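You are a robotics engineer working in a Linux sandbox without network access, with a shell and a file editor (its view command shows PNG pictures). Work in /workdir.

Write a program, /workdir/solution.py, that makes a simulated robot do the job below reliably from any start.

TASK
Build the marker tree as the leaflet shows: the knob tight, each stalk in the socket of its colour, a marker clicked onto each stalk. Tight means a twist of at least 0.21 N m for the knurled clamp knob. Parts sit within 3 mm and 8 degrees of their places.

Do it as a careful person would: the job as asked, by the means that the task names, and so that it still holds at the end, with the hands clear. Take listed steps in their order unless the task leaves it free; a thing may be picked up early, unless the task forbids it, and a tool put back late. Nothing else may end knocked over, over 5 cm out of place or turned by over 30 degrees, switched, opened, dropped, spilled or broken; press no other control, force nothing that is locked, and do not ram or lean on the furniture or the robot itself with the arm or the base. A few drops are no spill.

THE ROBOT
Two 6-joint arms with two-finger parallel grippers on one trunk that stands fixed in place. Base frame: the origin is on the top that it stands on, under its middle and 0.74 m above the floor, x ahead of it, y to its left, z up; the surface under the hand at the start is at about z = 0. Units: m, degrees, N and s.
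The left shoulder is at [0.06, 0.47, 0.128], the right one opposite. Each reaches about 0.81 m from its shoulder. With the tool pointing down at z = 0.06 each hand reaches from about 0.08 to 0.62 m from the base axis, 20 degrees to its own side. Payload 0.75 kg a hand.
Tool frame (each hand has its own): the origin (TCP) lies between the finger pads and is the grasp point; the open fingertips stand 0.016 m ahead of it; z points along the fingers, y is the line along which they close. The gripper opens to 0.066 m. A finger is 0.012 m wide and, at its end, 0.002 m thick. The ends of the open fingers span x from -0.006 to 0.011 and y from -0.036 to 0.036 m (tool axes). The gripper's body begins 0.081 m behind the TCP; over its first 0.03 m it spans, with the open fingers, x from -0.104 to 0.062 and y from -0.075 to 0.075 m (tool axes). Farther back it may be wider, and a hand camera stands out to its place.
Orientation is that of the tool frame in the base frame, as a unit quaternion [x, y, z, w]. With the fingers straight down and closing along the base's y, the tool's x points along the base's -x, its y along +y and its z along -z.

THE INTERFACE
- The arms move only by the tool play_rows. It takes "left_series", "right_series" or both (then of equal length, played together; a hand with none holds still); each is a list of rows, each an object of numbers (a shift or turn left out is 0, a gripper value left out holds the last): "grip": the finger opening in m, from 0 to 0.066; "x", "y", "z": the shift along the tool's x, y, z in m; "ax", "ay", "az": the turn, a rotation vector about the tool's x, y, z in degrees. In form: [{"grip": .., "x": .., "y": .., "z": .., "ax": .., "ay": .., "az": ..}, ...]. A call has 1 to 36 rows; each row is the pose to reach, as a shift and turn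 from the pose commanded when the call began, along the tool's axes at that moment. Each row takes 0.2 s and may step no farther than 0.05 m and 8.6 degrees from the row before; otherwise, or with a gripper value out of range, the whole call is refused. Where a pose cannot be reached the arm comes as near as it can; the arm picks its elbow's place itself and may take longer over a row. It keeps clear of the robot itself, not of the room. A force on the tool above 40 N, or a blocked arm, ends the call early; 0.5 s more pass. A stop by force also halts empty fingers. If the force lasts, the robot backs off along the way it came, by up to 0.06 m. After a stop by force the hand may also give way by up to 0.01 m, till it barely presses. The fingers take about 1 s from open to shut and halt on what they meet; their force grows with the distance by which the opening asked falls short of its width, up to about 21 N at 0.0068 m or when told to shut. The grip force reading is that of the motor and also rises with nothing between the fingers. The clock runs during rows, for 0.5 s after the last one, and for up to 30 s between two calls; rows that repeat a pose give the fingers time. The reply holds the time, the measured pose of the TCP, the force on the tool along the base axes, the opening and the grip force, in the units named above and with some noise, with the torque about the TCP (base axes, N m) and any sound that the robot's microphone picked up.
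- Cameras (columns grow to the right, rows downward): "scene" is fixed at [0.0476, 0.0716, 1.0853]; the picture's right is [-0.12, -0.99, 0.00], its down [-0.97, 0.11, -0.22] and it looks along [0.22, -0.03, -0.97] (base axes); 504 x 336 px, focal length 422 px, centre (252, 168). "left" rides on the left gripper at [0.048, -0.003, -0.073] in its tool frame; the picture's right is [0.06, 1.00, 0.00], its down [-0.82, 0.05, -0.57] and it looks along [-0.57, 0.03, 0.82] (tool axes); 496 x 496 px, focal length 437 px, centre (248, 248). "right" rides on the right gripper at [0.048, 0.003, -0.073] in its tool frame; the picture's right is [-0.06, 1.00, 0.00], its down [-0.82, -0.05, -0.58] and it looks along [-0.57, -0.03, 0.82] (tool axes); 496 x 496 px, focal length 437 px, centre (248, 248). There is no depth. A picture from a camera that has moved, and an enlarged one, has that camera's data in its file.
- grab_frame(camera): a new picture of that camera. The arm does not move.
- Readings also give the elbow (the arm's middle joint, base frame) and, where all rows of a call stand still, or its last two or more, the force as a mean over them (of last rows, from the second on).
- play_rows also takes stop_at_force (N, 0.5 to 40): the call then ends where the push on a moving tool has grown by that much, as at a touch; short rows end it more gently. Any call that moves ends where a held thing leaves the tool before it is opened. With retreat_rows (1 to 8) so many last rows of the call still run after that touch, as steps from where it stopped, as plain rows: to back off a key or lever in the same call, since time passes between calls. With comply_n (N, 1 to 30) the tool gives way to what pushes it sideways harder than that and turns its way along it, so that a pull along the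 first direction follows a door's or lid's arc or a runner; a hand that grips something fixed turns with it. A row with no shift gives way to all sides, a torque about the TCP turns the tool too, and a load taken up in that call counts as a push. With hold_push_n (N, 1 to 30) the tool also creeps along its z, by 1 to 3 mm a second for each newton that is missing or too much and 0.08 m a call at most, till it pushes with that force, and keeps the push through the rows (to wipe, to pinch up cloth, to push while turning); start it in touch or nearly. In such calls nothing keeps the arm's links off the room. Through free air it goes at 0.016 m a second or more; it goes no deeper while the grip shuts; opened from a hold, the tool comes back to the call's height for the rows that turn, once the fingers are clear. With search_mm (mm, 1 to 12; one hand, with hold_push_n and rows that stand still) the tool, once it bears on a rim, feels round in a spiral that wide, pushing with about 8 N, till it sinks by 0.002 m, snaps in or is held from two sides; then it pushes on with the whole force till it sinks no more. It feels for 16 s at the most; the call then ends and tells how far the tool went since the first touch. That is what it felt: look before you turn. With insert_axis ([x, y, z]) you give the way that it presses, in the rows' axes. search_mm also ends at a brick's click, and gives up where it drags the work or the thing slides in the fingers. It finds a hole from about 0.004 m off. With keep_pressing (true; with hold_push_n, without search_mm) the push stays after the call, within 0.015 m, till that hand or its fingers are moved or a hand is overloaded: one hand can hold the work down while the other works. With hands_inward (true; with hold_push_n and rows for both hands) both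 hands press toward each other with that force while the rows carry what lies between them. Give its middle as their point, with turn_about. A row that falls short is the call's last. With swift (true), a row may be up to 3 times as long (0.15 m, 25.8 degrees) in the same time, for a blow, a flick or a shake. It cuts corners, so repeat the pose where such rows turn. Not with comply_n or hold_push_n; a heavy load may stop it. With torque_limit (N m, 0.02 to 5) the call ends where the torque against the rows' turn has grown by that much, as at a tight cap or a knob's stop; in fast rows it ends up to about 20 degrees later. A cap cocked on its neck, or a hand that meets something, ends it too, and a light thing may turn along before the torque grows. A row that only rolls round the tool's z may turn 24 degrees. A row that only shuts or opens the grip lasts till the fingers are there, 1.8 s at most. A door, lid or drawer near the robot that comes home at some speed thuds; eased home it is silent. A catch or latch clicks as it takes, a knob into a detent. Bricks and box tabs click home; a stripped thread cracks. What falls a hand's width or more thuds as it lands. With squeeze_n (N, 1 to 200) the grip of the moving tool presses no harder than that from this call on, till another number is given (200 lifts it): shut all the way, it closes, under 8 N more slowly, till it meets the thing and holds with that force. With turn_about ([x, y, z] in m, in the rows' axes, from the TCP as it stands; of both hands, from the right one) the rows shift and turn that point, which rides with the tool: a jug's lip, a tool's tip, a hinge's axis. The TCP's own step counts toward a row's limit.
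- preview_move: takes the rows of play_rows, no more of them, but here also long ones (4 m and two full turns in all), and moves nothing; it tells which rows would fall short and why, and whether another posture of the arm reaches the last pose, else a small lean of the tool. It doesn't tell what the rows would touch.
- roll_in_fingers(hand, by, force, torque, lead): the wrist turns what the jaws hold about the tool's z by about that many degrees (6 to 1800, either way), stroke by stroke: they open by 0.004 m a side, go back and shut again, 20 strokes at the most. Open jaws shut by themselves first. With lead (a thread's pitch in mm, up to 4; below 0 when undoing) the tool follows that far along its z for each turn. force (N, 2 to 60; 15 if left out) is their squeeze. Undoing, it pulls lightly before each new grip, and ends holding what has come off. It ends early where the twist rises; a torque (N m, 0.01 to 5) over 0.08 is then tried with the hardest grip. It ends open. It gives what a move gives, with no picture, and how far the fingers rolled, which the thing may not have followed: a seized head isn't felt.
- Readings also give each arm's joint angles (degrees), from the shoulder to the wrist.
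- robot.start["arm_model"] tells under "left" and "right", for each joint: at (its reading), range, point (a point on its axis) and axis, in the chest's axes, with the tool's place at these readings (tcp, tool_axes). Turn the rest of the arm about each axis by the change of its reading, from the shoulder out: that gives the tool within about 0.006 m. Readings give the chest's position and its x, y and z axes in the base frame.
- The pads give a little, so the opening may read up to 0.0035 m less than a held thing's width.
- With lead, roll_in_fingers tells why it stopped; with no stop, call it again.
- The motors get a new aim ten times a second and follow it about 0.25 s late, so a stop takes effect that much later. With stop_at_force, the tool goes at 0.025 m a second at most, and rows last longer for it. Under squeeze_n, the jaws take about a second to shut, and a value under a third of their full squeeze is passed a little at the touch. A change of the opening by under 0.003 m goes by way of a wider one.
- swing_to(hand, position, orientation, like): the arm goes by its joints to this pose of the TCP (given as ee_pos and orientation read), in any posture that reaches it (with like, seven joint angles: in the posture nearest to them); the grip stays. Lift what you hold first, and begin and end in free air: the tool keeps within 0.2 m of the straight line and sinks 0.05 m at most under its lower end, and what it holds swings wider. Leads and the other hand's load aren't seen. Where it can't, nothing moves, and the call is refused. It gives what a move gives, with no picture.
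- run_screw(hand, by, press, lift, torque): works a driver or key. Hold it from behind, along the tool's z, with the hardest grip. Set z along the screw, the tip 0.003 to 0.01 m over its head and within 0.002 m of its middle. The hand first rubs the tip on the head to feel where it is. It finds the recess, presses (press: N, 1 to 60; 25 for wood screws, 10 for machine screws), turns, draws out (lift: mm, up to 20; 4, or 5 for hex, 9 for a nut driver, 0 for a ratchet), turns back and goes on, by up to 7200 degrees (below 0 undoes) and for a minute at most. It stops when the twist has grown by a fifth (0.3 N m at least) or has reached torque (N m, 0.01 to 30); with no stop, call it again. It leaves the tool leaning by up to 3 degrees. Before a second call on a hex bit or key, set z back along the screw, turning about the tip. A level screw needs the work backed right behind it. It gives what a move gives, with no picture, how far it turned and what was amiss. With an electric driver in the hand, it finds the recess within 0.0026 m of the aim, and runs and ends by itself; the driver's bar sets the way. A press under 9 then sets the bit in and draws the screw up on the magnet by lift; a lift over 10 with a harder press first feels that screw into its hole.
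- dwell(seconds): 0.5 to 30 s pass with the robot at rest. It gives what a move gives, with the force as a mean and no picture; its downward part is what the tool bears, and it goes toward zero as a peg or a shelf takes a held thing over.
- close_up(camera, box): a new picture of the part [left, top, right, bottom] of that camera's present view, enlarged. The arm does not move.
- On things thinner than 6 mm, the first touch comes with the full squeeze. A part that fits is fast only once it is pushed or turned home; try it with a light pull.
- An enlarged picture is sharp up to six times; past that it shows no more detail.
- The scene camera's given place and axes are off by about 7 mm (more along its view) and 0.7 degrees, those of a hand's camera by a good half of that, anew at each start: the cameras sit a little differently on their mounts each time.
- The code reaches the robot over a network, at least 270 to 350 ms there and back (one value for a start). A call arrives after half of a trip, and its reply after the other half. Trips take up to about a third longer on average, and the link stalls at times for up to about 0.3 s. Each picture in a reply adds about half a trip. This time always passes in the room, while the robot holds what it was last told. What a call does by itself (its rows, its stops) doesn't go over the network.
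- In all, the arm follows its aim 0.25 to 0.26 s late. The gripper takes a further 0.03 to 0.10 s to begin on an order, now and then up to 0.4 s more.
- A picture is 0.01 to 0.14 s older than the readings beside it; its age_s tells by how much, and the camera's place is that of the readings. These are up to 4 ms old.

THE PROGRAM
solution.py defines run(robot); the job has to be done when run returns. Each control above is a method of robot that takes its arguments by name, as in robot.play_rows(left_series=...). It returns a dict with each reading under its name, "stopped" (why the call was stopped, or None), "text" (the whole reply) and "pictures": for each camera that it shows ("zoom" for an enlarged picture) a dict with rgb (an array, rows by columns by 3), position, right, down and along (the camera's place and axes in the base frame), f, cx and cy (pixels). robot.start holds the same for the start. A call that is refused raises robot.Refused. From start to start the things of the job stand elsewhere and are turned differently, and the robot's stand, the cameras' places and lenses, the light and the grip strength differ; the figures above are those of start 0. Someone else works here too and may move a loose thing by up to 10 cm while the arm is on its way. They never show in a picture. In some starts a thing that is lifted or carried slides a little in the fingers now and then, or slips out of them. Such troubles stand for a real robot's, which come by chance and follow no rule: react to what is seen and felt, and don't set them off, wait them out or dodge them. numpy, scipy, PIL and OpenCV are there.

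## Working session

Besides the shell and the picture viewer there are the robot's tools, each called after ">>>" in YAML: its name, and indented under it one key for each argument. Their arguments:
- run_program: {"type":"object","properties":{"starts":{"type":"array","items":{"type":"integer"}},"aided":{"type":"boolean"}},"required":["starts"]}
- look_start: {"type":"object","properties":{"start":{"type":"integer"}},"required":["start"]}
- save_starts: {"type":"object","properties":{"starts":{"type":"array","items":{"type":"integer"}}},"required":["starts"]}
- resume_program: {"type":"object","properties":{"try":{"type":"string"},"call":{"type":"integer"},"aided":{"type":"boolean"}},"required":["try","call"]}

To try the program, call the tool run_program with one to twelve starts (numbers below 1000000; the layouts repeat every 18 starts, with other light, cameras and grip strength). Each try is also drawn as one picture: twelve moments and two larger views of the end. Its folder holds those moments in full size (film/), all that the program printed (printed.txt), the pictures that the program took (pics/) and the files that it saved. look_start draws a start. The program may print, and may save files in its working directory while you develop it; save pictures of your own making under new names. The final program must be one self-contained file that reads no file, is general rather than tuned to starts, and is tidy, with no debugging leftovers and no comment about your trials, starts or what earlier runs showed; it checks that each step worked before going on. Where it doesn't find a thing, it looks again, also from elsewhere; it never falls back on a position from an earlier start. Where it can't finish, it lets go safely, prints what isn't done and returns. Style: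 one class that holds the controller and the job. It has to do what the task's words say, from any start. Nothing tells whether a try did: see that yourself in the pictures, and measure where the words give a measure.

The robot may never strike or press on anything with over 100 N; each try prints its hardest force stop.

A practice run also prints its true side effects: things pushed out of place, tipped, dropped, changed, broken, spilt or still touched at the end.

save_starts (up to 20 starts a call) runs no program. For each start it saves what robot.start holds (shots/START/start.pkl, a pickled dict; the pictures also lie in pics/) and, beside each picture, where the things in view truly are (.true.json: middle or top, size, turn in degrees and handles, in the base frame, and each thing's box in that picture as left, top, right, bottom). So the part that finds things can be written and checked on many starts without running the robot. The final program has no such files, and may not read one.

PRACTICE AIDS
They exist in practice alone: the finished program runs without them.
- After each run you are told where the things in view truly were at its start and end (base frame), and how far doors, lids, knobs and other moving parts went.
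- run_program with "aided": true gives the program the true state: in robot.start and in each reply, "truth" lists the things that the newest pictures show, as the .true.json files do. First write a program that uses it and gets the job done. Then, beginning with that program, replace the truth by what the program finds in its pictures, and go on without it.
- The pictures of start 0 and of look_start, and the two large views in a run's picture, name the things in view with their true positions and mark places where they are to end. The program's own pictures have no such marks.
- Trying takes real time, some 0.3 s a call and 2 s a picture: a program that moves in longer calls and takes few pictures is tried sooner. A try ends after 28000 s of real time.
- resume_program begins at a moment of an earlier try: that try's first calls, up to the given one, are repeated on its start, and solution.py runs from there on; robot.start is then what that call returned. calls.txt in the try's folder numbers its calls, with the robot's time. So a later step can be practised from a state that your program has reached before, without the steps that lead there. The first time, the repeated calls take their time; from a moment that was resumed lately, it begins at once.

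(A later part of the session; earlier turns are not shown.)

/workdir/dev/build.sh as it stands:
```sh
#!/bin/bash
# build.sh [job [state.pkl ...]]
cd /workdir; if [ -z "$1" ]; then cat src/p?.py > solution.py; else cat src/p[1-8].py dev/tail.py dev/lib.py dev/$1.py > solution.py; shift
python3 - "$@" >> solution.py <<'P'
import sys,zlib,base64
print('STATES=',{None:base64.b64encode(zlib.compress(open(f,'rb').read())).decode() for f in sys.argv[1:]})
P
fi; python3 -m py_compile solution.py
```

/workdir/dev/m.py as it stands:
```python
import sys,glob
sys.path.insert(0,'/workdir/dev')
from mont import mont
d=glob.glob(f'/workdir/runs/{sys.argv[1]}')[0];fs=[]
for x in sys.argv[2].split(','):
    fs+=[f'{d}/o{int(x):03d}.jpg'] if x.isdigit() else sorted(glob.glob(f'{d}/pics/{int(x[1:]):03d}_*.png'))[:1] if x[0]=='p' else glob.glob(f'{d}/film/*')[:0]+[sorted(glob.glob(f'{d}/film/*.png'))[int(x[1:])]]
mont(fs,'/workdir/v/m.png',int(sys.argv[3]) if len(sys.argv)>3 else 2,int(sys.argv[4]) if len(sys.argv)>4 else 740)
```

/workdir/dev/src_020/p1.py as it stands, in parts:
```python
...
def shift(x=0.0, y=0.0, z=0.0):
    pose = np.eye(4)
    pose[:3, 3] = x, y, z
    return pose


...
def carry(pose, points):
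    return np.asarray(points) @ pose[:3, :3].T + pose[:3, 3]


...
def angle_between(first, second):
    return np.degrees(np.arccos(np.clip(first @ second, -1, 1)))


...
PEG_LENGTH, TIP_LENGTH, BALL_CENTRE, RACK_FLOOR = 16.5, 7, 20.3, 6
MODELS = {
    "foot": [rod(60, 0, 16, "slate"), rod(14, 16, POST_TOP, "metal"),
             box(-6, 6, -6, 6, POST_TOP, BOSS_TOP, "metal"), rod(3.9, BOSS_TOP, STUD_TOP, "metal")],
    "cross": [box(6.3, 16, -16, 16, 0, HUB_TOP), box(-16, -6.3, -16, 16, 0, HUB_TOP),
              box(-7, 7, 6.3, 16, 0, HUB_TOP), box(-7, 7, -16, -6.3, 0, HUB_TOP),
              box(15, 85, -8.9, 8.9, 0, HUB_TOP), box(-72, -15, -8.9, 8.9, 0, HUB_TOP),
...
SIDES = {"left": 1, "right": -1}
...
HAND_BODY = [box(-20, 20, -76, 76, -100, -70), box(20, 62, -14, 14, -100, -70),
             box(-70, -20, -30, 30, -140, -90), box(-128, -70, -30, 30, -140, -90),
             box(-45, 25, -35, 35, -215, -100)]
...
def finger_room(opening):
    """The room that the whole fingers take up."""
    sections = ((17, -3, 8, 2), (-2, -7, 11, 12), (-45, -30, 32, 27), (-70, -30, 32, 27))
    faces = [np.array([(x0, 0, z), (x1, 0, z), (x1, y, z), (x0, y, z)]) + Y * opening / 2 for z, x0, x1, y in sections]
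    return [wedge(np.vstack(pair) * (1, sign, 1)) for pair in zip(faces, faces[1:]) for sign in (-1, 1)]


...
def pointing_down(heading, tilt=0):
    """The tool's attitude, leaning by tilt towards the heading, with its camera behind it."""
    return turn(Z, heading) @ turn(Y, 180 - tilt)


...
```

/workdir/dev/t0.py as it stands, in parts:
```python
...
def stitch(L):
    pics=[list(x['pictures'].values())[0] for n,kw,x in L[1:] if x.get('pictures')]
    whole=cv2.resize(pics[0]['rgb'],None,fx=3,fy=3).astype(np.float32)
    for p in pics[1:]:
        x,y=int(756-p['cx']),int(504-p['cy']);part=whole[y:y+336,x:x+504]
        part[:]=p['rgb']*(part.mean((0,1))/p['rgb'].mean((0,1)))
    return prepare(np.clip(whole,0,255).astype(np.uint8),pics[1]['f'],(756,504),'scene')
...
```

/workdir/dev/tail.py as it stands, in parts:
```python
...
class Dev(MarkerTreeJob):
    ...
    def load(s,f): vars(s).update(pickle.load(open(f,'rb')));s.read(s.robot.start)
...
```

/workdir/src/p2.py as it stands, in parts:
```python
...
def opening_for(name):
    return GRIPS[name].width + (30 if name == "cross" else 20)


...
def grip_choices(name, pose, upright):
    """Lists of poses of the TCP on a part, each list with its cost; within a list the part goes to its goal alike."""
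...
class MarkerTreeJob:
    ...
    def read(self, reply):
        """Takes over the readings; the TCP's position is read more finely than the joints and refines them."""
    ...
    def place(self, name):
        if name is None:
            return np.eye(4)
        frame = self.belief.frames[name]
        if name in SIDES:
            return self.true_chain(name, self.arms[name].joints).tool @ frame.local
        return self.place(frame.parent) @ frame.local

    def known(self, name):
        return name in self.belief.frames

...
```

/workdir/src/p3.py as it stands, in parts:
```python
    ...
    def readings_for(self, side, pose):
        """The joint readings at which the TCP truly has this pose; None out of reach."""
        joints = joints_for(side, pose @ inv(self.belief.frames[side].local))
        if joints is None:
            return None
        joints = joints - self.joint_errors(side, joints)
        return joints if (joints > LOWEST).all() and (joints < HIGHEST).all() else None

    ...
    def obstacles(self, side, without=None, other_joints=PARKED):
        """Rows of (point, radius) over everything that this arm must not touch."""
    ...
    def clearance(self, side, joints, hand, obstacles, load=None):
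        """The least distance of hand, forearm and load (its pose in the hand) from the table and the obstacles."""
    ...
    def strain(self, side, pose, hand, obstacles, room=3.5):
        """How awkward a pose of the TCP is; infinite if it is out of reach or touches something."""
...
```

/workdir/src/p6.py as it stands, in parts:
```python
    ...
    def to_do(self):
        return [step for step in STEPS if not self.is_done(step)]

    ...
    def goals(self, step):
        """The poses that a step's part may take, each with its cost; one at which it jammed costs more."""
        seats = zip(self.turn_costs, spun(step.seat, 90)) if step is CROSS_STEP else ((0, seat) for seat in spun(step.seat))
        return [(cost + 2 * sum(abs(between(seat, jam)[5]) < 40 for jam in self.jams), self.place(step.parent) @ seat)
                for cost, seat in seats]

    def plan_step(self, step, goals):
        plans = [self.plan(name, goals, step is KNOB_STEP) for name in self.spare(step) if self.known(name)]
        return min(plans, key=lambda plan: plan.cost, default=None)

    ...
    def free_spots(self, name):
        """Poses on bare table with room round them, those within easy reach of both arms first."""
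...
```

```bash
cd /workdir; export OMP_NUM_THREADS=1 OPENBLAS_NUM_THREADS=1; cat > dev/t20.py <<'P'
exec(open('/workdir/dev/t0.py').read())
j=MarkerTreeJob.__new__(MarkerTreeJob);vars(j).update(pickle.load(open('/workdir/runs/020_start2/m_508.pkl','rb')))
nm='fourth marker';t=time.time()
st=j.to_do()[0];p=j.plan_step(st,j.goals(st));print(p.cost,getattr(p,'side',None),time.time()-t)
here=j.place(nm);hand=HAND_BODY+finger_room(opening_for(nm))
for side in SIDES:
    ob=j.obstacles(side);out=[]
    for c,gs in grip_choices(nm,here,False):
        for g in gs:
            s=j.strain(side,here@g,hand,ob)
            if s<np.inf: out.append('%.1f/%.1f'%(c,s))
    print(side,out)
P
(python3 dev/t20.py > /tmp/a.txt 2>&1 & python3 dev/t16.py 7 > /tmp/b.txt 2>&1; wait); cat /tmp/a.txt /tmp/b.txt
```

```text
inf None 0.2323448657989502
left []
right []
7 cro:l0/65.1 was:l0/4.2 kno:r0/2.2 red:r0/2.5 yel:r0/3.6 blu:r15/4.9 gre:r25/6.0 sec:l15/1.4 fir:r15/1.7 thi:r15/2.0 fou:r58/11.8 60s RELAY first marker right 1.9 from [89. -9.] to [340.   0.] [63.  62.8 65.4 63.3]
```

```bash
cd /workdir; export OMP_NUM_THREADS=1 OPENBLAS_NUM_THREADS=1; cat >> dev/t20.py <<'P'
print({n:j.place(n)[:3,3] for n in MODELS if j.known(n)}, here[:3,2])
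side='right';ob=j.obstacles(side);ob2=j.obstacles(side,nm)
for tilt in (0,20,40,55):
    out=[]
    for heading in range(0,360,30):
        tool=shift(*carry(here,BALL_CENTRE*Z))@pointing_down(heading,tilt)@shift(-2.5,0,-7);l=inv(here)@tool
        q=j.readings_for(side,tool)
        out.append('%d:%s'%(heading,'-' if q is None else '%.0f/%.0f%s'%(j.clearance(side,q,hand,ob),j.clearance(side,q,hand,ob2),'' if abs(l[2,1])<.6 and l[2,2]<.5 else 'x')))
    print(tilt,*out)
P
python3 dev/t20.py
```

```text
inf None 0.16025829315185547
left []
right []
{'foot': array([197.1, -23.1,   0.9]), 'cross': array([197.2, -23.5,  50.2]), 'washer': array([197.4, -23.5,  60.4]), 'knob': array([197.3, -23.6,  69.4]), 'rack': array([ 243.6, -267.5,   -0.2]), 'leaflet': array([507.4, 102.8,  11.8]), 'red': array([ 188.4, -108.2,   55.7]), 'yellow': array([145.5, -18.3,  55.9]), 'blue': array([204.4,  48.3,  55.7]), 'green': array([257.1, -30. ,  55.4]), 'first marker': array([204.3,  47.5, 158.8]), 'second marker': array([145.5, -18.5, 137.7]), 'third marker': array([ 188.8, -109. ,  117.1]), 'fourth marker': array([109.2, -84.2,   6.7])} [ 0.9 -0.3  0.3]
0 0:-23/-23 30:-4/-4x 60:-13/-13x 90:-12/-12x 120:-4/-4x 150:-11/-11 180:-6/-6 210:1/1x 240:-10/-10x 270:-13/-13x 300:-5/-5x 330:-23/-23
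20 0:-14/-14 30:2/2x 60:-21/-21x 90:-22/-22x 120:-13/-13x 150:-20/-20 180:-21/-21 210:-13/-13x 240:- 270:-18/-18x 300:-6/-6x 330:-14/-14
40 0:-1/-1 30:1/10x 60:-1/8x 90:-2/-2x 120:-16/-16x 150:-27/-27 180:-24/-24 210:-16/-16x 240:- 270:-25/-25x 300:-19/-19x 330:-24/-24
55 0:-10/-10x 30:1/9x 60:-1/9x 90:- 120:-13/-13x 150:-22/-22 180:-19/-19 210:-29/-29x 240:- 270:- 300:-23/-23x 330:-43/-43x
```

```bash
cd /workdir; dev/build.sh jall; cat > dev/sum.sh <<'P'
#!/bin/bash
# sum.sh RUN : short summary
cd /workdir/runs; for d in $1_start*/; do echo "== $d calls $(wc -l < $d/calls.txt) $(tail -1 $d/dev.txt | cut -d']' -f1)"; grep -E "FAIL|Traceback|passed its limit|left the tool|blocked" $d/dev.txt | cut -c1-110 | uniq -f3 | head -${2:-12}; done
P
chmod +x dev/sum.sh
```

```text
(no output)
```

>>> run_program:
  starts: [25,27,23,30]
  aided: true

```text
start 25: the program ran to its end; ended at 1254 s after 490 calls; force stops 0; side effects: none; picture: runs/021_start25/film.png
truly, at the start (base frame, m): marker foot middle [0.196, 0.006, 0.038], turned -85.0 degrees; marker cross middle [0.173, 0.311, 0.011], turned -74.0 degrees; thick washer middle [0.363, 0.191, 0.005], turned -49.0 degrees; marker stalk middle [0.18, -0.216, 0.04], turned -88.0 degrees; marker stalk middle [0.176, -0.112, 0.07], turned -88.0 degrees; marker stalk middle [0.182, -0.268, 0.06], turned -88.0 degrees; marker stalk middle [0.178, -0.164, 0.05], turned -88.0 degrees; knurled clamp knob middle [0.311, -0.128, 0.008], turned 167.0 degrees; reflecting marker middle [0.089, -0.009, 0.016], turned -166.0 degrees; reflecting marker middle [0.334, -0.072, 0.016], turned -77.0 degrees; reflecting marker middle [0.361, -0.349, 0.016], turned 9.0 degrees; reflecting marker middle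 [0.005, -0.179, 0.011], turned -85.0 degrees; pencil middle [0.545, 0.475, 0.004], turned -78.0 degrees; tape measure middle [0.525, -0.475, 0.033], turned -70.0 degrees; marker rack middle [0.147, -0.192, 0.01], turned -88.0 degrees; leaflet middle [0.509, 0.143, 0.133], turned -87.0 degrees
truly, at the end (base frame, m): marker foot middle [0.196, 0.002, 0.038], turned -86.0 degrees; marker cross middle [0.201, -0.004, 0.061], turned -84.0 degrees; thick washer middle [0.196, 0.002, 0.064], turned -31.0 degrees; marker stalk middle [0.205, -0.082, 0.089], turned -99.0 degrees; marker stalk middle [0.256, 0.008, 0.119], turned -23.0 degrees; marker stalk middle [0.189, 0.074, 0.109], turned -112.0 degrees; marker stalk middle [0.144, -0.003, 0.099], turned 51.0 degrees; knurled clamp knob middle [0.196, 0.002, 0.077], turned 119.0 degrees; reflecting marker middle [0.144, -0.003, 0.153], turned 110.0 degrees; reflecting marker middle [0.205, -0.082, 0.133], turned -100.0 degrees; reflecting marker middle [0.189, 0.074, 0.173], turned 0.0 degrees; reflecting marker middle [0.296, 0.1, 0.011], turned 35.0 degrees; tape measure middle [0.525, -0.475, 0.033], turned -70.0 degrees; pencil middle [0.545, 0.475, 0.004], turned -78.0 degrees; masking tape middle [0.535, -0.73, 0.013], turned -90.0 degrees
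Trouble with the cross on the foot: the cross did not go home.
The knob holds a twist of 0.41 N m.
Trouble with the blue stalk in its socket: the blue stalk is not where it was.
Trouble with a marker on the green stalk: the second marker is not on its seat.
Trouble with a marker on the green stalk: no hand can bring the second marker to its seat.
Trouble with a marker on the green stalk: no hand can bring the second marker to its seat.
Trouble with a marker on the green stalk: no hand can bring the second marker to its seat.
Trouble with a marker on the green stalk: no hand can bring the second marker to its seat.
Trouble with a marker on the green stalk: no hand can bring the second marker to its seat.
Trouble with a marker on the green stalk: no hand can bring the second marker to its seat.
Trouble with a marker on the green stalk: no hand can bring the second marker to its seat.
Trouble with a marker on the green stalk: no hand can bring the second marker to its seat.
Trouble with a marker on the green stalk: no hand can bring the second marker to its seat.
Not done: a marker on the green stalk.

start 27: the program ran to its end; ended at 1098 s after 485 calls; force stops 0; side effects: none; picture: runs/021_start27/film.png
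truly, at the start (base frame, m): marker foot middle [0.298, 0.161, 0.038], turned 106.0 degrees; marker cross middle [0.184, 0.333, 0.011], turned -2.0 degrees; thick washer middle [0.167, 0.163, 0.005], turned -87.0 degrees; marker stalk middle [0.227, -0.146, 0.04], turned -75.0 degrees; marker stalk middle [0.2, -0.046, 0.07], turned -75.0 degrees; marker stalk middle [0.24, -0.197, 0.06], turned -75.0 degrees; marker stalk middle [0.214, -0.096, 0.05], turned -75.0 degrees; knurled clamp knob middle [0.304, -0.17, 0.008], turned -78.0 degrees; reflecting marker middle [0.295, 0.057, 0.016], turned -88.0 degrees; reflecting marker middle [0.452, -0.243, 0.016], turned -42.0 degrees; reflecting marker middle [0.267, -0.275, 0.016], turned 66.0 degrees; reflecting marker middle [0.22, -0.269, 0.016], turned -90.0 degrees; leaflet middle [0.518, 0.072, 0.133], turned -91.0 degrees; marker rack middle [0.189, -0.129, 0.01], turned -75.0 degrees; tape measure middle [0.575, -0.425, 0.033], turned -70.0 degrees
truly, at the end (base frame, m): marker foot middle [0.296, 0.164, 0.038], turned 104.0 degrees; marker cross middle [0.291, 0.159, 0.061], turned -165.0 degrees; thick washer middle [0.295, 0.164, 0.064], turned -105.0 degrees; marker stalk middle [0.214, 0.142, 0.089], turned 134.0 degrees; marker stalk middle [0.311, 0.106, 0.119], turned -45.0 degrees; marker stalk middle [0.366, 0.182, 0.109], turned -91.0 degrees; marker stalk middle [0.283, 0.214, 0.099], turned 179.0 degrees; knurled clamp knob middle [0.296, 0.164, 0.077], turned -100.0 degrees; reflecting marker middle [0.283, 0.214, 0.153], turned -150.0 degrees; reflecting marker middle [0.214, 0.142, 0.133], turned -58.0 degrees; reflecting marker middle [0.311, 0.106, 0.193], turned -148.0 degrees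; reflecting marker middle [0.366, 0.182, 0.173], turned 45.0 degrees; front plate middle [0.285, -0.91, 0.019], turned -90.0 degrees; plate rest middle [0.285, -0.91, 0.007], turned -90.0 degrees; tape measure middle [0.575, -0.425, 0.033], turned -70.0 degrees; masking tape middle [0.585, -0.68, 0.013], turned -90.0 degrees
Trouble with the cross on the foot: the first marker is not where it was.
The knob holds a twist of 0.28 N m.
The marker tree is built.

start 23: the program ran to its end; ended at 509 s after 128 calls; force stops 0; side effects: none; picture: runs/021_start23/film.png
truly, at the start (base frame, m): marker foot middle [0.34, -0.056, 0.038], turned -80.0 degrees; marker cross middle [0.111, 0.291, 0.011], turned -150.0 degrees; thick washer middle [0.336, 0.105, 0.005], turned -112.0 degrees; marker stalk middle [0.262, -0.336, 0.04], turned -86.0 degrees; marker stalk middle [0.254, -0.232, 0.07], turned -86.0 degrees; marker stalk middle [0.266, -0.388, 0.06], turned -86.0 degrees; marker stalk middle [0.258, -0.284, 0.05], turned -86.0 degrees; knurled clamp knob middle [0.09, -0.03, 0.008], turned 37.0 degrees; reflecting marker middle [0.388, -0.16, 0.016], turned 76.0 degrees; reflecting marker middle [0.217, -0.038, 0.016], turned -167.0 degrees; reflecting marker middle [0.011, -0.214, 0.016], turned 163.0 degrees; reflecting marker middle [0.407, -0.367, 0.016], turned -72.0 degrees; pencil middle [0.595, 0.425, 0.004], turned -78.0 degrees; marker rack middle [0.228, -0.312, 0.01], turned -86.0 degrees
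truly, at the end (base frame, m): marker foot middle [0.34, -0.057, 0.038], turned -80.0 degrees; marker cross middle [0.345, -0.062, 0.061], turned -81.0 degrees; thick washer middle [0.341, -0.056, 0.065], turned -118.0 degrees; marker stalk middle [0.262, -0.336, 0.04], turned -86.0 degrees; marker stalk middle [0.254, -0.232, 0.07], turned -86.0 degrees; marker stalk middle [0.266, -0.388, 0.06], turned -86.0 degrees; marker stalk middle [0.258, -0.284, 0.05], turned -86.0 degrees; knurled clamp knob middle [0.09, -0.03, 0.008], turned 37.0 degrees; reflecting marker middle [0.388, -0.16, 0.016], turned 76.0 degrees; reflecting marker middle [0.217, -0.038, 0.016], turned -167.0 degrees; reflecting marker middle [0.011, -0.214, 0.016], turned 163.0 degrees; reflecting marker middle [0.407, -0.367, 0.016], turned -72.0 degrees; marker rack middle [0.228, -0.312, 0.01], turned -86.0 degrees; tape measure middle [0.575, -0.525, 0.033], turned -70.0 degrees
Trouble with the knob on the stud: no hand can bring the knob to its seat.
Trouble with the knob on the stud: no hand can bring the knob to its seat.
Trouble with the knob on the stud: no hand can bring the knob to its seat.
Trouble with the knob on the stud: no hand can bring the knob to its seat.
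Trouble with the knob on the stud: no hand can bring the knob to its seat.
Trouble with the knob on the stud: no hand can bring the knob to its seat.
Trouble with the knob on the stud: no hand can bring the knob to its seat.
Trouble with the knob on the stud: no hand can bring the knob to its seat.
Trouble with the knob on the stud: no hand can bring the knob to its seat.
Trouble with the knob on the stud: no hand can bring the knob to its seat.
Not done: the knob on the stud; the knob tight; the red stalk in its socket; the yellow stalk in its socket; the blue stalk in its socket; the green stalk in its socket; a marker on the red stalk; a marker on the yellow stalk; a marker on the blue stalk; a marker on the green stalk.

start 30: the program ran to its end; ended at 1091 s after 477 calls; force stops 0; side effects: none; picture: runs/021_start30/film.png
truly, at the start (base frame, m): marker foot middle [0.269, 0.167, 0.038], turned -104.0 degrees; marker cross middle [0.258, 0.382, 0.011], turned 110.0 degrees; thick washer middle [0.388, 0.225, 0.005], turned -131.0 degrees; marker stalk middle [0.273, -0.206, 0.04], turned -90.0 degrees; marker stalk middle [0.273, -0.102, 0.07], turned -90.0 degrees; marker stalk middle [0.273, -0.258, 0.06], turned -90.0 degrees; marker stalk middle [0.273, -0.154, 0.05], turned -90.0 degrees; knurled clamp knob middle [0.105, -0.155, 0.008], turned -129.0 degrees; reflecting marker middle [0.341, -0.043, 0.016], turned 104.0 degrees; reflecting marker middle [0.333, -0.243, 0.016], turned -69.0 degrees; reflecting marker middle [0.31, 0.028, 0.016], turned 123.0 degrees; reflecting marker middle [0.338, -0.127, 0.016], turned 133.0 degrees; leaflet middle [0.535, 0.043, 0.133], turned -88.0 degrees; marker rack middle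 [0.24, -0.18, 0.01], turned -90.0 degrees; tape measure middle [0.575, -0.425, 0.033], turned -70.0 degrees
truly, at the end (base frame, m): marker foot middle [0.267, 0.17, 0.038], turned -106.0 degrees; marker cross middle [0.26, 0.168, 0.061], turned 164.0 degrees; thick washer middle [0.267, 0.17, 0.064], turned -61.0 degrees; marker stalk middle [0.186, 0.194, 0.089], turned -167.0 degrees; marker stalk middle [0.251, 0.113, 0.119], turned -17.0 degrees; marker stalk middle [0.337, 0.15, 0.109], turned 74.0 degrees; marker stalk middle [0.282, 0.22, 0.099], turned -66.0 degrees; knurled clamp knob middle [0.267, 0.17, 0.077], turned -174.0 degrees; reflecting marker middle [0.186, 0.194, 0.133], turned 117.0 degrees; reflecting marker middle [0.251, 0.113, 0.193], turned -175.0 degrees; reflecting marker middle [0.282, 0.22, 0.153], turned 151.0 degrees; reflecting marker middle [0.337, 0.15, 0.173], turned 161.0 degrees; front plate middle [0.285, -0.91, 0.019], turned -90.0 degrees; plate rest middle [0.285, -0.91, 0.007], turned -90.0 degrees; tape measure middle [0.575, -0.425, 0.033], turned -70.0 degrees; masking tape middle [0.585, -0.68, 0.013], turned -90.0 degrees
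The knob holds a twist of 0.33 N m.
Trouble with the red stalk in its socket: the red stalk did not go home.
Trouble with the yellow stalk in its socket: the yellow stalk has to be taken anew.
The marker tree is built.
```

```bash
cd /workdir; dev/sum.sh 021 4; grep -E "REHEARSE|PLAN" runs/021_start23/dev.txt | cut -c1-140 | head; sed -n '/STEP a marker on the green/,$p' runs/021_start25/dev.txt | grep -vE "see . (rack|third|first|fourth|red|yellow|blue|knob|washer|foot|cross|right|left)|MARK" | cut -c1-150 | head -60
```

```text
== 021_start23/ calls 128 [128 t509 r698
[114 t314 r439] FAIL no hand can bring the knob to its seat
== 021_start25/ calls 490 [490 t1254 r1541
[85 t231 r318] FAIL the cross did not go home
[274 t636 r766] FAIL the blue stalk is not where it was
[460 t1009 r1228] FAIL the second marker is not on its seat
[465 t1028 r1267] FAIL no hand can bring the second marker to its seat
== 021_start27/ calls 485 [485 t1098 r1317
[40 t142 r212] FAIL the first marker is not where it was
== 021_start30/ calls 477 [477 t1091 r1316
[228 t565 r702] FAIL the red stalk did not go home
[275 t660 r801] FAIL the yellow stalk has to be taken anew
[52 t167 r238] REHEARSE 0 cro:5.1 was:10.5 kno:inf red:4.3 yel:3.7 blu:6.1 gre:6.9 sec:1.9 fir:1.9 thi:2.8 fou:21.8
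[52 t167 r248] REHEARSE 1 cro:5.3 was:10.6 kno:inf red:4.4 yel:3.8 blu:6.1 gre:7.0 thi:1.9 fir:1.9 sec:6.0 fou:10.0
[52 t167 r258] REHEARSE 2 cro:7.1 was:10.5 kno:inf red:3.1 yel:3.8 blu:6.0 gre:7.0 fir:1.9 sec:3.4 thi:5.7 fou:inf
[52 t167 r269] REHEARSE 3 cro:5.4 was:10.6 kno:inf red:3.1 yel:3.7 blu:6.1 gre:6.9 fir:1.9 thi:2.4 sec:5.0 fou:10.6
[52 t167 r270] PLAN cross left 80.7 tilt 0 [112.  298.1   0.4]
[83 t256 r343] PLAN washer left 6.1 tilt 15 [334.2 101.8  -1.2]
[425 t921 r1106] STEP a marker on the green stalk
[425 t921 r1107] PLAN second marker right 7.8 tilt 34 [ -19.4 -179.8    6.9]
[426 t932 r1117] move r 4 q [  63.3    2.8  122.6   39.9   76.8 -128.2] err [ 0.25  0.1  -0.27  0.24  0.16  0.27] [-1.4  1.5  1.1]
[428 t933 r1120]   see r second marker True sup 0.79 chi 7 [ 0.1 -2.8  0.1 -0.2 -0.  -0.2] [ -19.1 -180.     6.8]
[428 t933 r1120]   see r second marker True sup 0.75 chi 0 [ 0.1 -2.5  0.   0.5 -0.  -0.2] [ -19.5 -182.3    6.9]
[428 t933 r1121]   find r second marker False
[429 t936 r1122] move r 1 q [  70.8    7.5  129.7   45.8   64.3 -131.5] err [-0.27 -0.09 -0.02  0.06  0.   -0.15] [1.4 0.5 0.6]
[430 t936 r1123]   see r second marker True sup 0.75 chi 3 [-0.4 -0.7  0.3  0.  -0.   0. ] [ -19.  -180.     6.9]
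[430 t936 r1123]   see r second marker True sup 0.76 chi 1 [-0.4 -0.7  0.3  0.1 -0.  -0. ] [ -19.1 -180.7    6.9]
[430 t936 r1124]   find r second marker False
[431 t939 r1126] move r 3 q [  73.7    9.9  131.5   49.    59.9 -133.3] err [ 0.04  0.06 -0.02 -0.24  0.07 -0.02] [-0.  -0.7 -0.5]
[432 t939 r1127]   see r second marker True sup 0.52 chi 5 [-0.4 -0.4  0.6  0.  -0.   0. ] [ -18.9 -180.     6.9]
[432 t939 r1127]   see r second marker True sup 0.52 chi 3 [-0.4 -0.4  0.7  0.1 -0.  -0. ] [ -18.6 -180.4    6.9]
[432 t939 r1128]   find r second marker False
[433 t942 r1129] steer [-2.5  0.6 -3.   0.2 -0.  -0.2] -> [-0.8 -1.1 -0.3 -0.   0.1 -0. ]
[434 t944 r1130] GRASP open 23.1 [-0.1  1.1 -0.6  0.   0.   0.1]
[435 t946 r1133] move r 6 q [  74.3    5.9  130.5   47.4   63.1 -129. ] err [-0.    0.36 -0.24  0.32 -0.3  -0.45] [ 0.4  2.5 -0.9]
[436 t946 r1134]   see r second marker True sup 0.95 chi 0 [ 0.3  0.   0.1 -0.   0.  -0. ] [ -18.8 -176.2   34.3]
[438 t960 r1146] move r 3 q [53.7 27.5 51.8 36.1 93.6 98.7] err [ 0.03 -0.13  0.33  0.78 -0.21 -0.21] [-2.3  1.   1.1]
[439 t960 r1147]   see r second marker False sup 0.21 chi 0 [-0.  0.  0. -0. -0. -0.] [248.4  11.2 229.7]
[439 t960 r1147]   see r second marker True sup 0.87 chi 1 [-1.7  0.3  3.3 -0.  -0.   0. ] [249.6   9.9 233. ]
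[440 t964 r1153] move r 4 q [53.9 26.5 60.2 36.3 87.9 95. ] err [ 0.21 -0.04 -0.14  0.45  0.11  0.4 ] [-2.9  1.3  2. ]
[441 t964 r1154]   see r second marker True sup 0.85 chi 0 [-0.   0.   0.1  0.   0.  -0. ] [246.5  10.7 199.4]
[442 t968 r1158] steer [ 3.  -0.9 -8.  -0.3 -0.4  0. ] -> [ 0.5 -0.9 -0.1  0.1  0.3  0. ]
[443 t969 r1160] steer [ 0.5 -1.  -4.4  0.1  0.3  0. ] -> [ 0.7 -0.3  1.4  0.3  0.2 -0.1]
[444 t969 r1161]   see r second marker True sup 0.90 chi 0 [-0.  0.  0.  0.  0. -0.] [249.1   9.6 185.4]
[444 t969 r1162] LINED [-0.6 -0.2  8.9 -0.4 -0.2  0.1] open 22.1
[445 t972 r1167] advance -5.0 [-1.   2.4 -0.6] [5.0, 7.4, 9.5]
[446 t974 r1170] advance -5.0 [-0.5  0.2 -0.2] [5.0, 6.6, 10.2]
[447 t975 r1173] advance -5.0 [-0.2  0.5 -1.4] [3.5, 3.1, 10.6]
[448 t976 r1176] advance -4.755104336878162 [ 1.5 -0.9 -9.2] [4.5, 5.0, 9.9]
[449 t978 r1179] advance -3.5 [-0.6  0.9 -0.3] [5.0, 6.3, 12.2]
[450 t979 r1182] advance -3.5 [ 0.1  0.5 -0.1] [3.7, 5.1, 12.6]
[450 t979 r1182] LOWERED [-1.1  3.9 -2.8  1.3 -0.4 -0.1] open 21.8 [3.7, 5.1, 12.6]
[451 t979 r1183]   see r second marker True sup 0.86 chi 1 [-0. -0. -0.  0.  0. -0.] [248.5  13.1 173.4]
[453 t984 r1193] move r 5 q [51.3 25.9 60.3 35.6 89.8 93.1] err [ 0.06  0.13 -0.53  0.2   0.06  0.56] [-0.1  1.6  2.1]
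[454 t984 r1195]   see r second marker False sup 0.13 chi 0 [ 0.  0.  0.  0. -0.  0.] [249.7   9.8 176.5]
[454 t984 r1197]   see r second marker False sup 0.14 chi 1 [ 0. -0.  0. -0.  0. -0.] [249.3  10.  176.5]
[455 t993 r1203] move r 1 q [70.3  4.3 76.4 -1.6 79.4 15.4] err [-0.03  0.06  0.   -0.57  0.05  0.16] [ 2.1 -0.8 -0.5]
[456 t993 r1205]   see r green True sup 0.85 chi 1 [-0.   0.2 -0.2  0.5  0.2  0. ] [248.7   8.6  55. ]
[456 t993 r1205]   see r green True sup 0.89 chi 1 [-0.   0.1 -0.2 -0.1  0.   0. ] [248.8   8.6  55. ]
[456 t993 r1206]   see r second marker False sup 0.11 chi 20 [0. 0. 0. 0. 0. 0.] [249.9   9.1 176.5]
[456 t993 r1206]   see r green True sup 0.89 chi 0 [ 0.1  0.3 -0.2 -0.1  0.   0.2] [248.9   8.7  55. ]
[456 t993 r1207]   see r second marker False sup 0.10 chi 22 [0. 0. 0. 0. 0. 0.] [250.    9.2 176.5]
[457 t1000 r1211] move r 1 q [ 52.6  18.2  57.2  21.1  95.4 -59.4] err [ 0.06 -0.05  0.03 -0.11  0.18  0.37] [-0.6 -0.6  0. ]
[458 t1000 r1215]   see r green True sup 0.88 chi 17 [-0.2 -0.3  0.2  0.5 -0.2 -0.1] [248.6   8.6  55.2]
[458 t1000 r1216]   see r green True sup 0.98 chi 1 [-0.1 -0.  -0.1 -0.  -0.  -0. ] [248.6   8.5  55.2]
[458 t1000 r1216]   see r second marker False sup 0.12 chi 4 [ 0.  0.  0. -0.  0.  0.] [249.1   8.3 176.7]
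[458 t1000 r1217]   see r green True sup 0.99 chi 5 [-0.1 -0.3  0.  -0.  -0.  -0.1] [248.5   8.6  55.2]
[458 t1000 r1218]   see r second marker False sup 0.12 chi 4 [-0.  0. -0. -0. -0. -0.] [249.    8.4 176.7]
[459 t1009 r1225] move r 1 q [76.5  8.8 70.6 -9.3 84.1 41. ] err [-0.11  0.05 -0.12 -0.45 -0.02  0.03] [ 2.4 -0.2  0.6]
[460 t1009 r1227]   see r green True sup 0.87 chi 1 [ 0.  0.  0. -0.  0.  0.] [248.6   8.5  55.2]
[460 t1009 r1227]   see r green True sup 0.90 chi 0 [ 0.   0.1 -0.1 -0.   0.   0. ] [248.6   8.5  55.2]
[460 t1009 r1227]   see r second marker False sup 0.10 chi 11 [-0.  0.  0. -0.  0. -0.] [249.3   8.3 176.7]
[460 t1009 r1228]   see r green True sup 0.95 chi 0 [ 0.2  0.4 -0.1 -0.   0.   0.1] [249.    8.7  55.2]
[460 t1009 r1228]   see r second marker False sup 0.10 chi 10 [-0. -0.  0. -0.  0. -0.] [249.6   8.5 176.7]
[460 t1009 r1228] SEAT second marker None
[460 t1009 r1228] FAIL the second marker is not on its seat
[462 t1016 r1233] move r 5 q [ 77.9   8.5  62.5 -10.1  92.4  40.6] err [ 0.01  0.26 -0.26 -0.15 -0.1  -0.16] [ 0.8  1.5 -0.3]
[462 t1016 r1233] STEP a marker on the green stalk
```

```bash
cd /workdir; python3 dev/m.py 021_start25 432,436,439,444,451,464 3 600; sed -n '/^\[462 /,/^\[466 /p' runs/021_start25/dev.txt | grep find
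```

```text
[465 t1028 r1248]   find l second marker True [276.7 106.4   3. ] tilt 68 sup 0.72Traceback (most recent call last):
  File "/workdir/dev/m.py", line 7, in <module>
    mont(fs,'/workdir/v/m.png',int(sys.argv[3]) if len(sys.argv)>3 else 2,int(sys.argv[4]) if len(sys.argv)>4 else 740)
    ~~~~^^^^^^^^^^^^^^^^^^^^^^^^^^^^^^^^^^^^^^^^^^^^^^^^^^^^^^^^^^^^^^^^^^^^^^^^^^^^^^^^^^^^^^^^^^^^^^^^^^^^^^^^^^^^^^^
  File "/workdir/dev/mont.py", line 7, in mont
    im=Image.open(f).convert('RGB') if isinstance(f,str) else Image.fromarray(f)
       ~~~~~~~~~~^^^
    fp = builtins.open(filename, "rb")
FileNotFoundError: [Errno 2] No such file or directory: '/workdir/runs/021_start25/o464.jpg'
```

View /workdir/v/m.png

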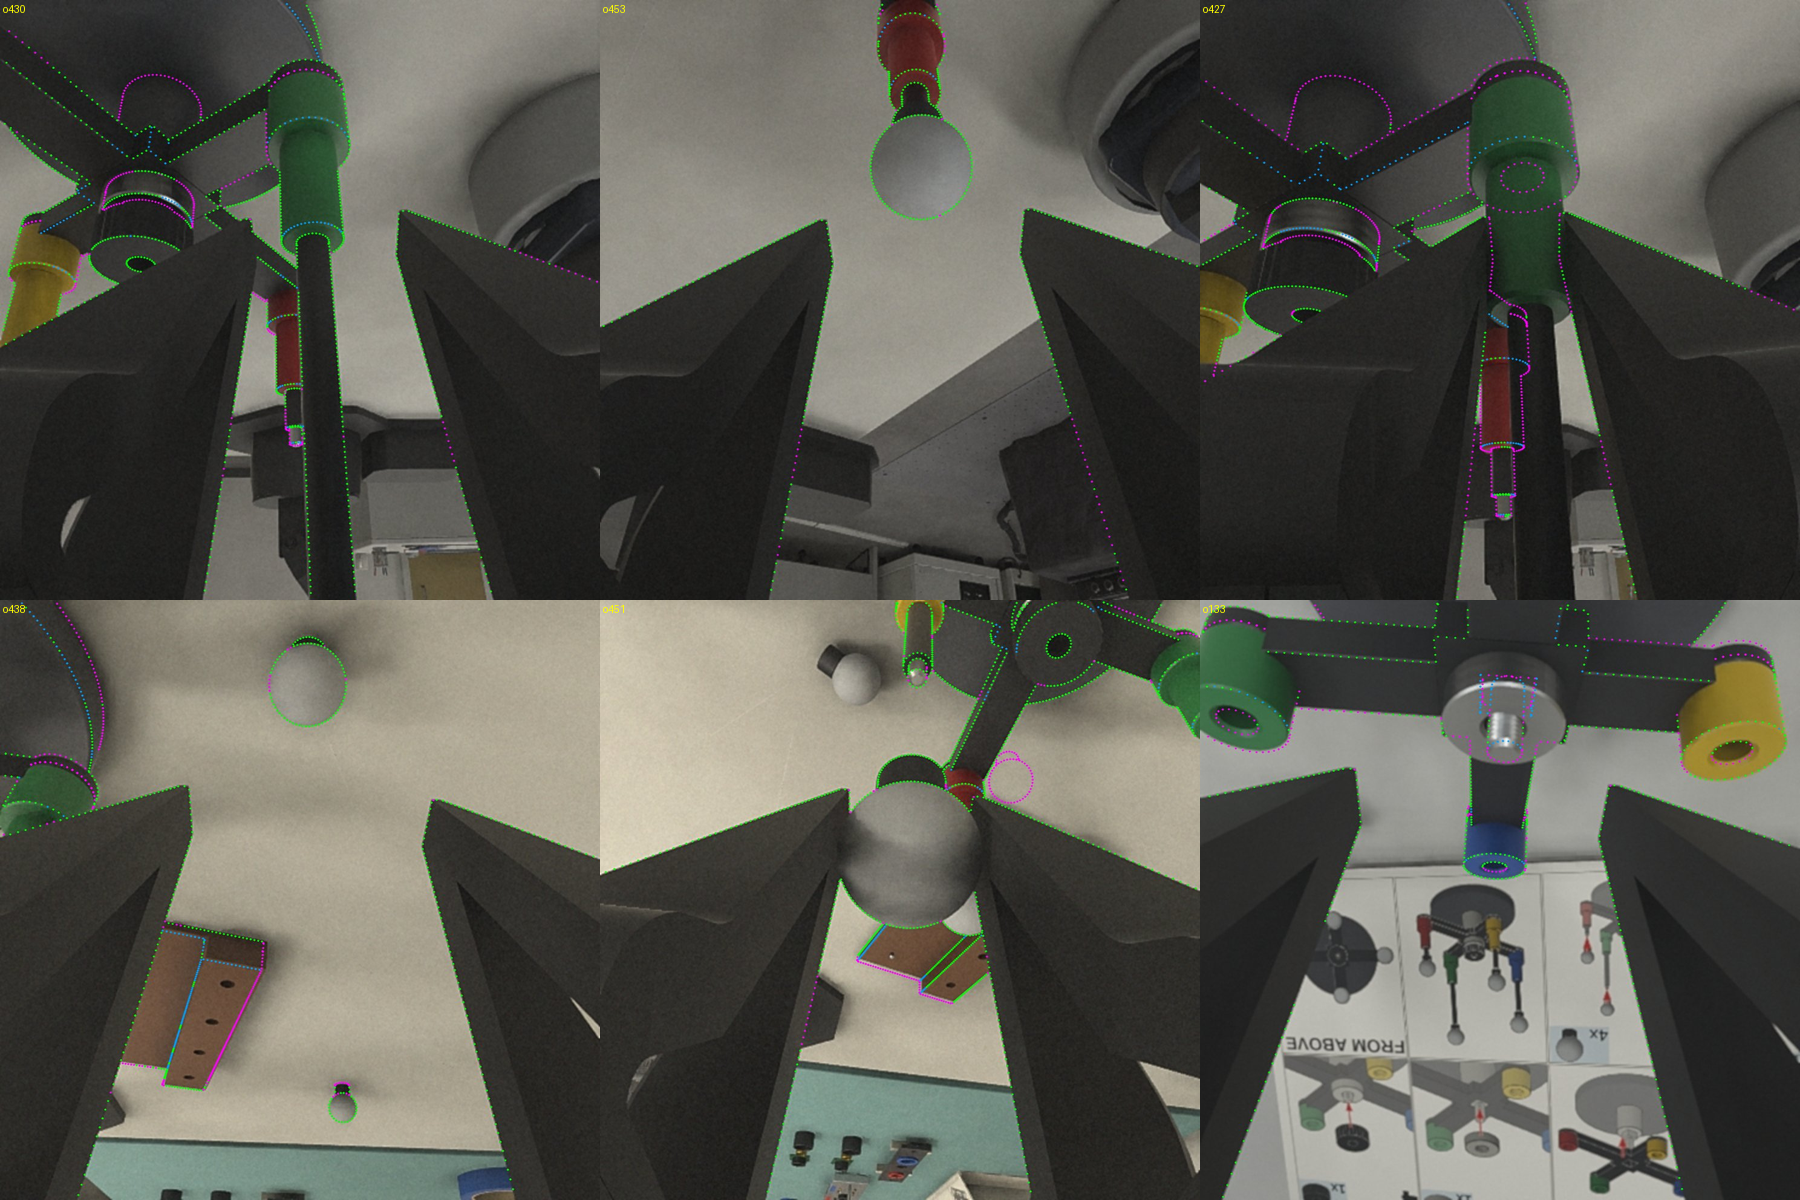

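```bash
cd /workdir; python3 dev/m.py 021_start25 432,436,439,444,451,465 3 520
```

```text
(no output)
```

View /workdir/v/m.png

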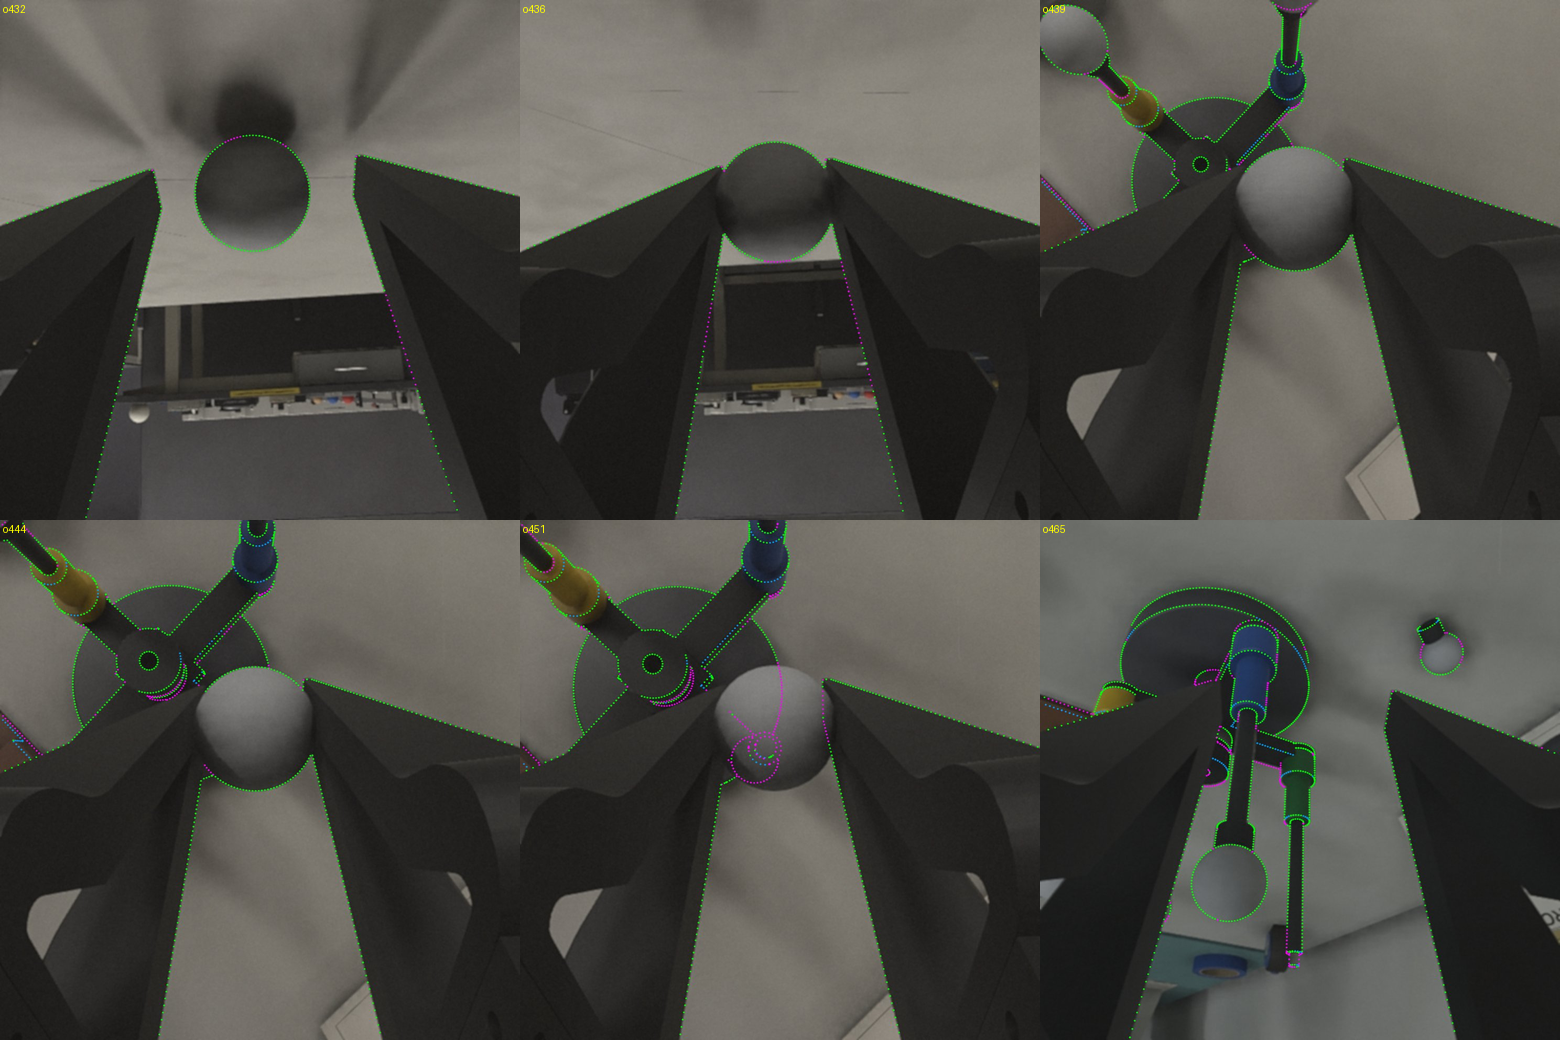

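```bash
cd /workdir; export OMP_NUM_THREADS=1 OPENBLAS_NUM_THREADS=1; cat > dev/t20.py <<'P'
exec(open('/workdir/dev/t0.py').read())
def load(run,n=None):
    f=sorted(glob.glob(f'/workdir/runs/{run}/m_*.pkl'))[-1] if n is None else f'/workdir/runs/{run}/m_{n:03d}.pkl'
    j=MarkerTreeJob.__new__(MarkerTreeJob);vars(j).update(pickle.load(open(f,'rb')))
    L=pickle.load(open(f'/workdir/runs/{run}/log.pkl','rb'));i=[k for k,x in enumerate(L) if x[0]=='grab_frame' and x[1]['camera']=='scene'][0]
    j.table_view=stitch(L[i-1:i+10]);return j
def feas(j,nm):
    here=j.place(nm);hand=HAND_BODY+finger_room(opening_for(nm));print(nm,here[:3,3],here[:3,2])
    for side in SIDES:
        ob=j.obstacles(side);out=[]
        for c,gs in grip_choices(nm,here,False):
            for g in gs:
                s=j.strain(side,here@g,hand,ob)
                if s<np.inf: out.append('%.0f/%.1f'%(angle_between(-g[:3,2],Z),s))
        print(side,out)
    sp=list(j.free_spots(nm));print(len(sp),[tuple(s[:2,3].astype(int).tolist()) for s in sp[:40:3]])
if __name__=='__main__' and sys.argv[0].endswith('t20.py'):
    feas(load('021_start25'),'second marker');j=load('021_start23');feas(j,'knob')
    print({n:j.place(n)[:3,3] for n in MODELS if j.known(n)})
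P
python3 dev/t20.py
```

```text
second marker [280.7 103.7  -0.7] [ 0.9 -0.4  0.3]
left []
right []
187 [(340, 0), (340, -20), (340, 40), (300, 80), (340, 80), (260, 120), (280, 120), (240, 140), (260, 140), (280, 140), (240, 160), (260, 160), (200, 180), (340, 140)]
knob [ 86.3 -30.6  -0.1] [-0. -0.  1.]
left ['25/3.5', '15/2.7', '15/3.2', '15/2.4', '15/2.3', '15/2.3', '35/3.2', '35/2.8', '35/2.7', '35/2.8', '25/1.7', '25/2.1', '25/2.6', '25/1.8', '25/1.9', '25/1.9', '45/4.8', '45/3.0', '45/3.0', '45/3.1', '45/3.3', '45/3.5']
right []
216 [(200, 40), (220, 60), (260, 60), (280, 60), (180, 60), (220, 100), (160, 40), (200, -120), (220, 120), (160, 60), (200, -140), (220, -140), (140, 40), (180, -120)]
{'foot': array([339.4, -59. ,   1.2]), 'cross': array([339.2, -59.4,  50.9]), 'washer': array([339.8, -59.4,  61. ]), 'knob': array([ 86.3, -30.6,  -0.1]), 'rack': array([ 222. , -314.8,   -0.2]), 'leaflet': array([443. , -48.8,   6.5]), 'red': array([ 256.6, -338.2,    6.1]), 'yellow': array([ 252.9, -286.4,    6.3]), 'blue': array([ 260.6, -390.5,    5.4]), 'green': array([ 249.2, -234.4,    6. ]), 'first marker': array([ 401.8, -371.6,   -0.2]), 'second marker': array([ 384.3, -163.9,    0.3]), 'third marker': array([216.5, -28. ,  -0.2]), 'fourth marker': array([211.1, -34. ,   6.8])}
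```

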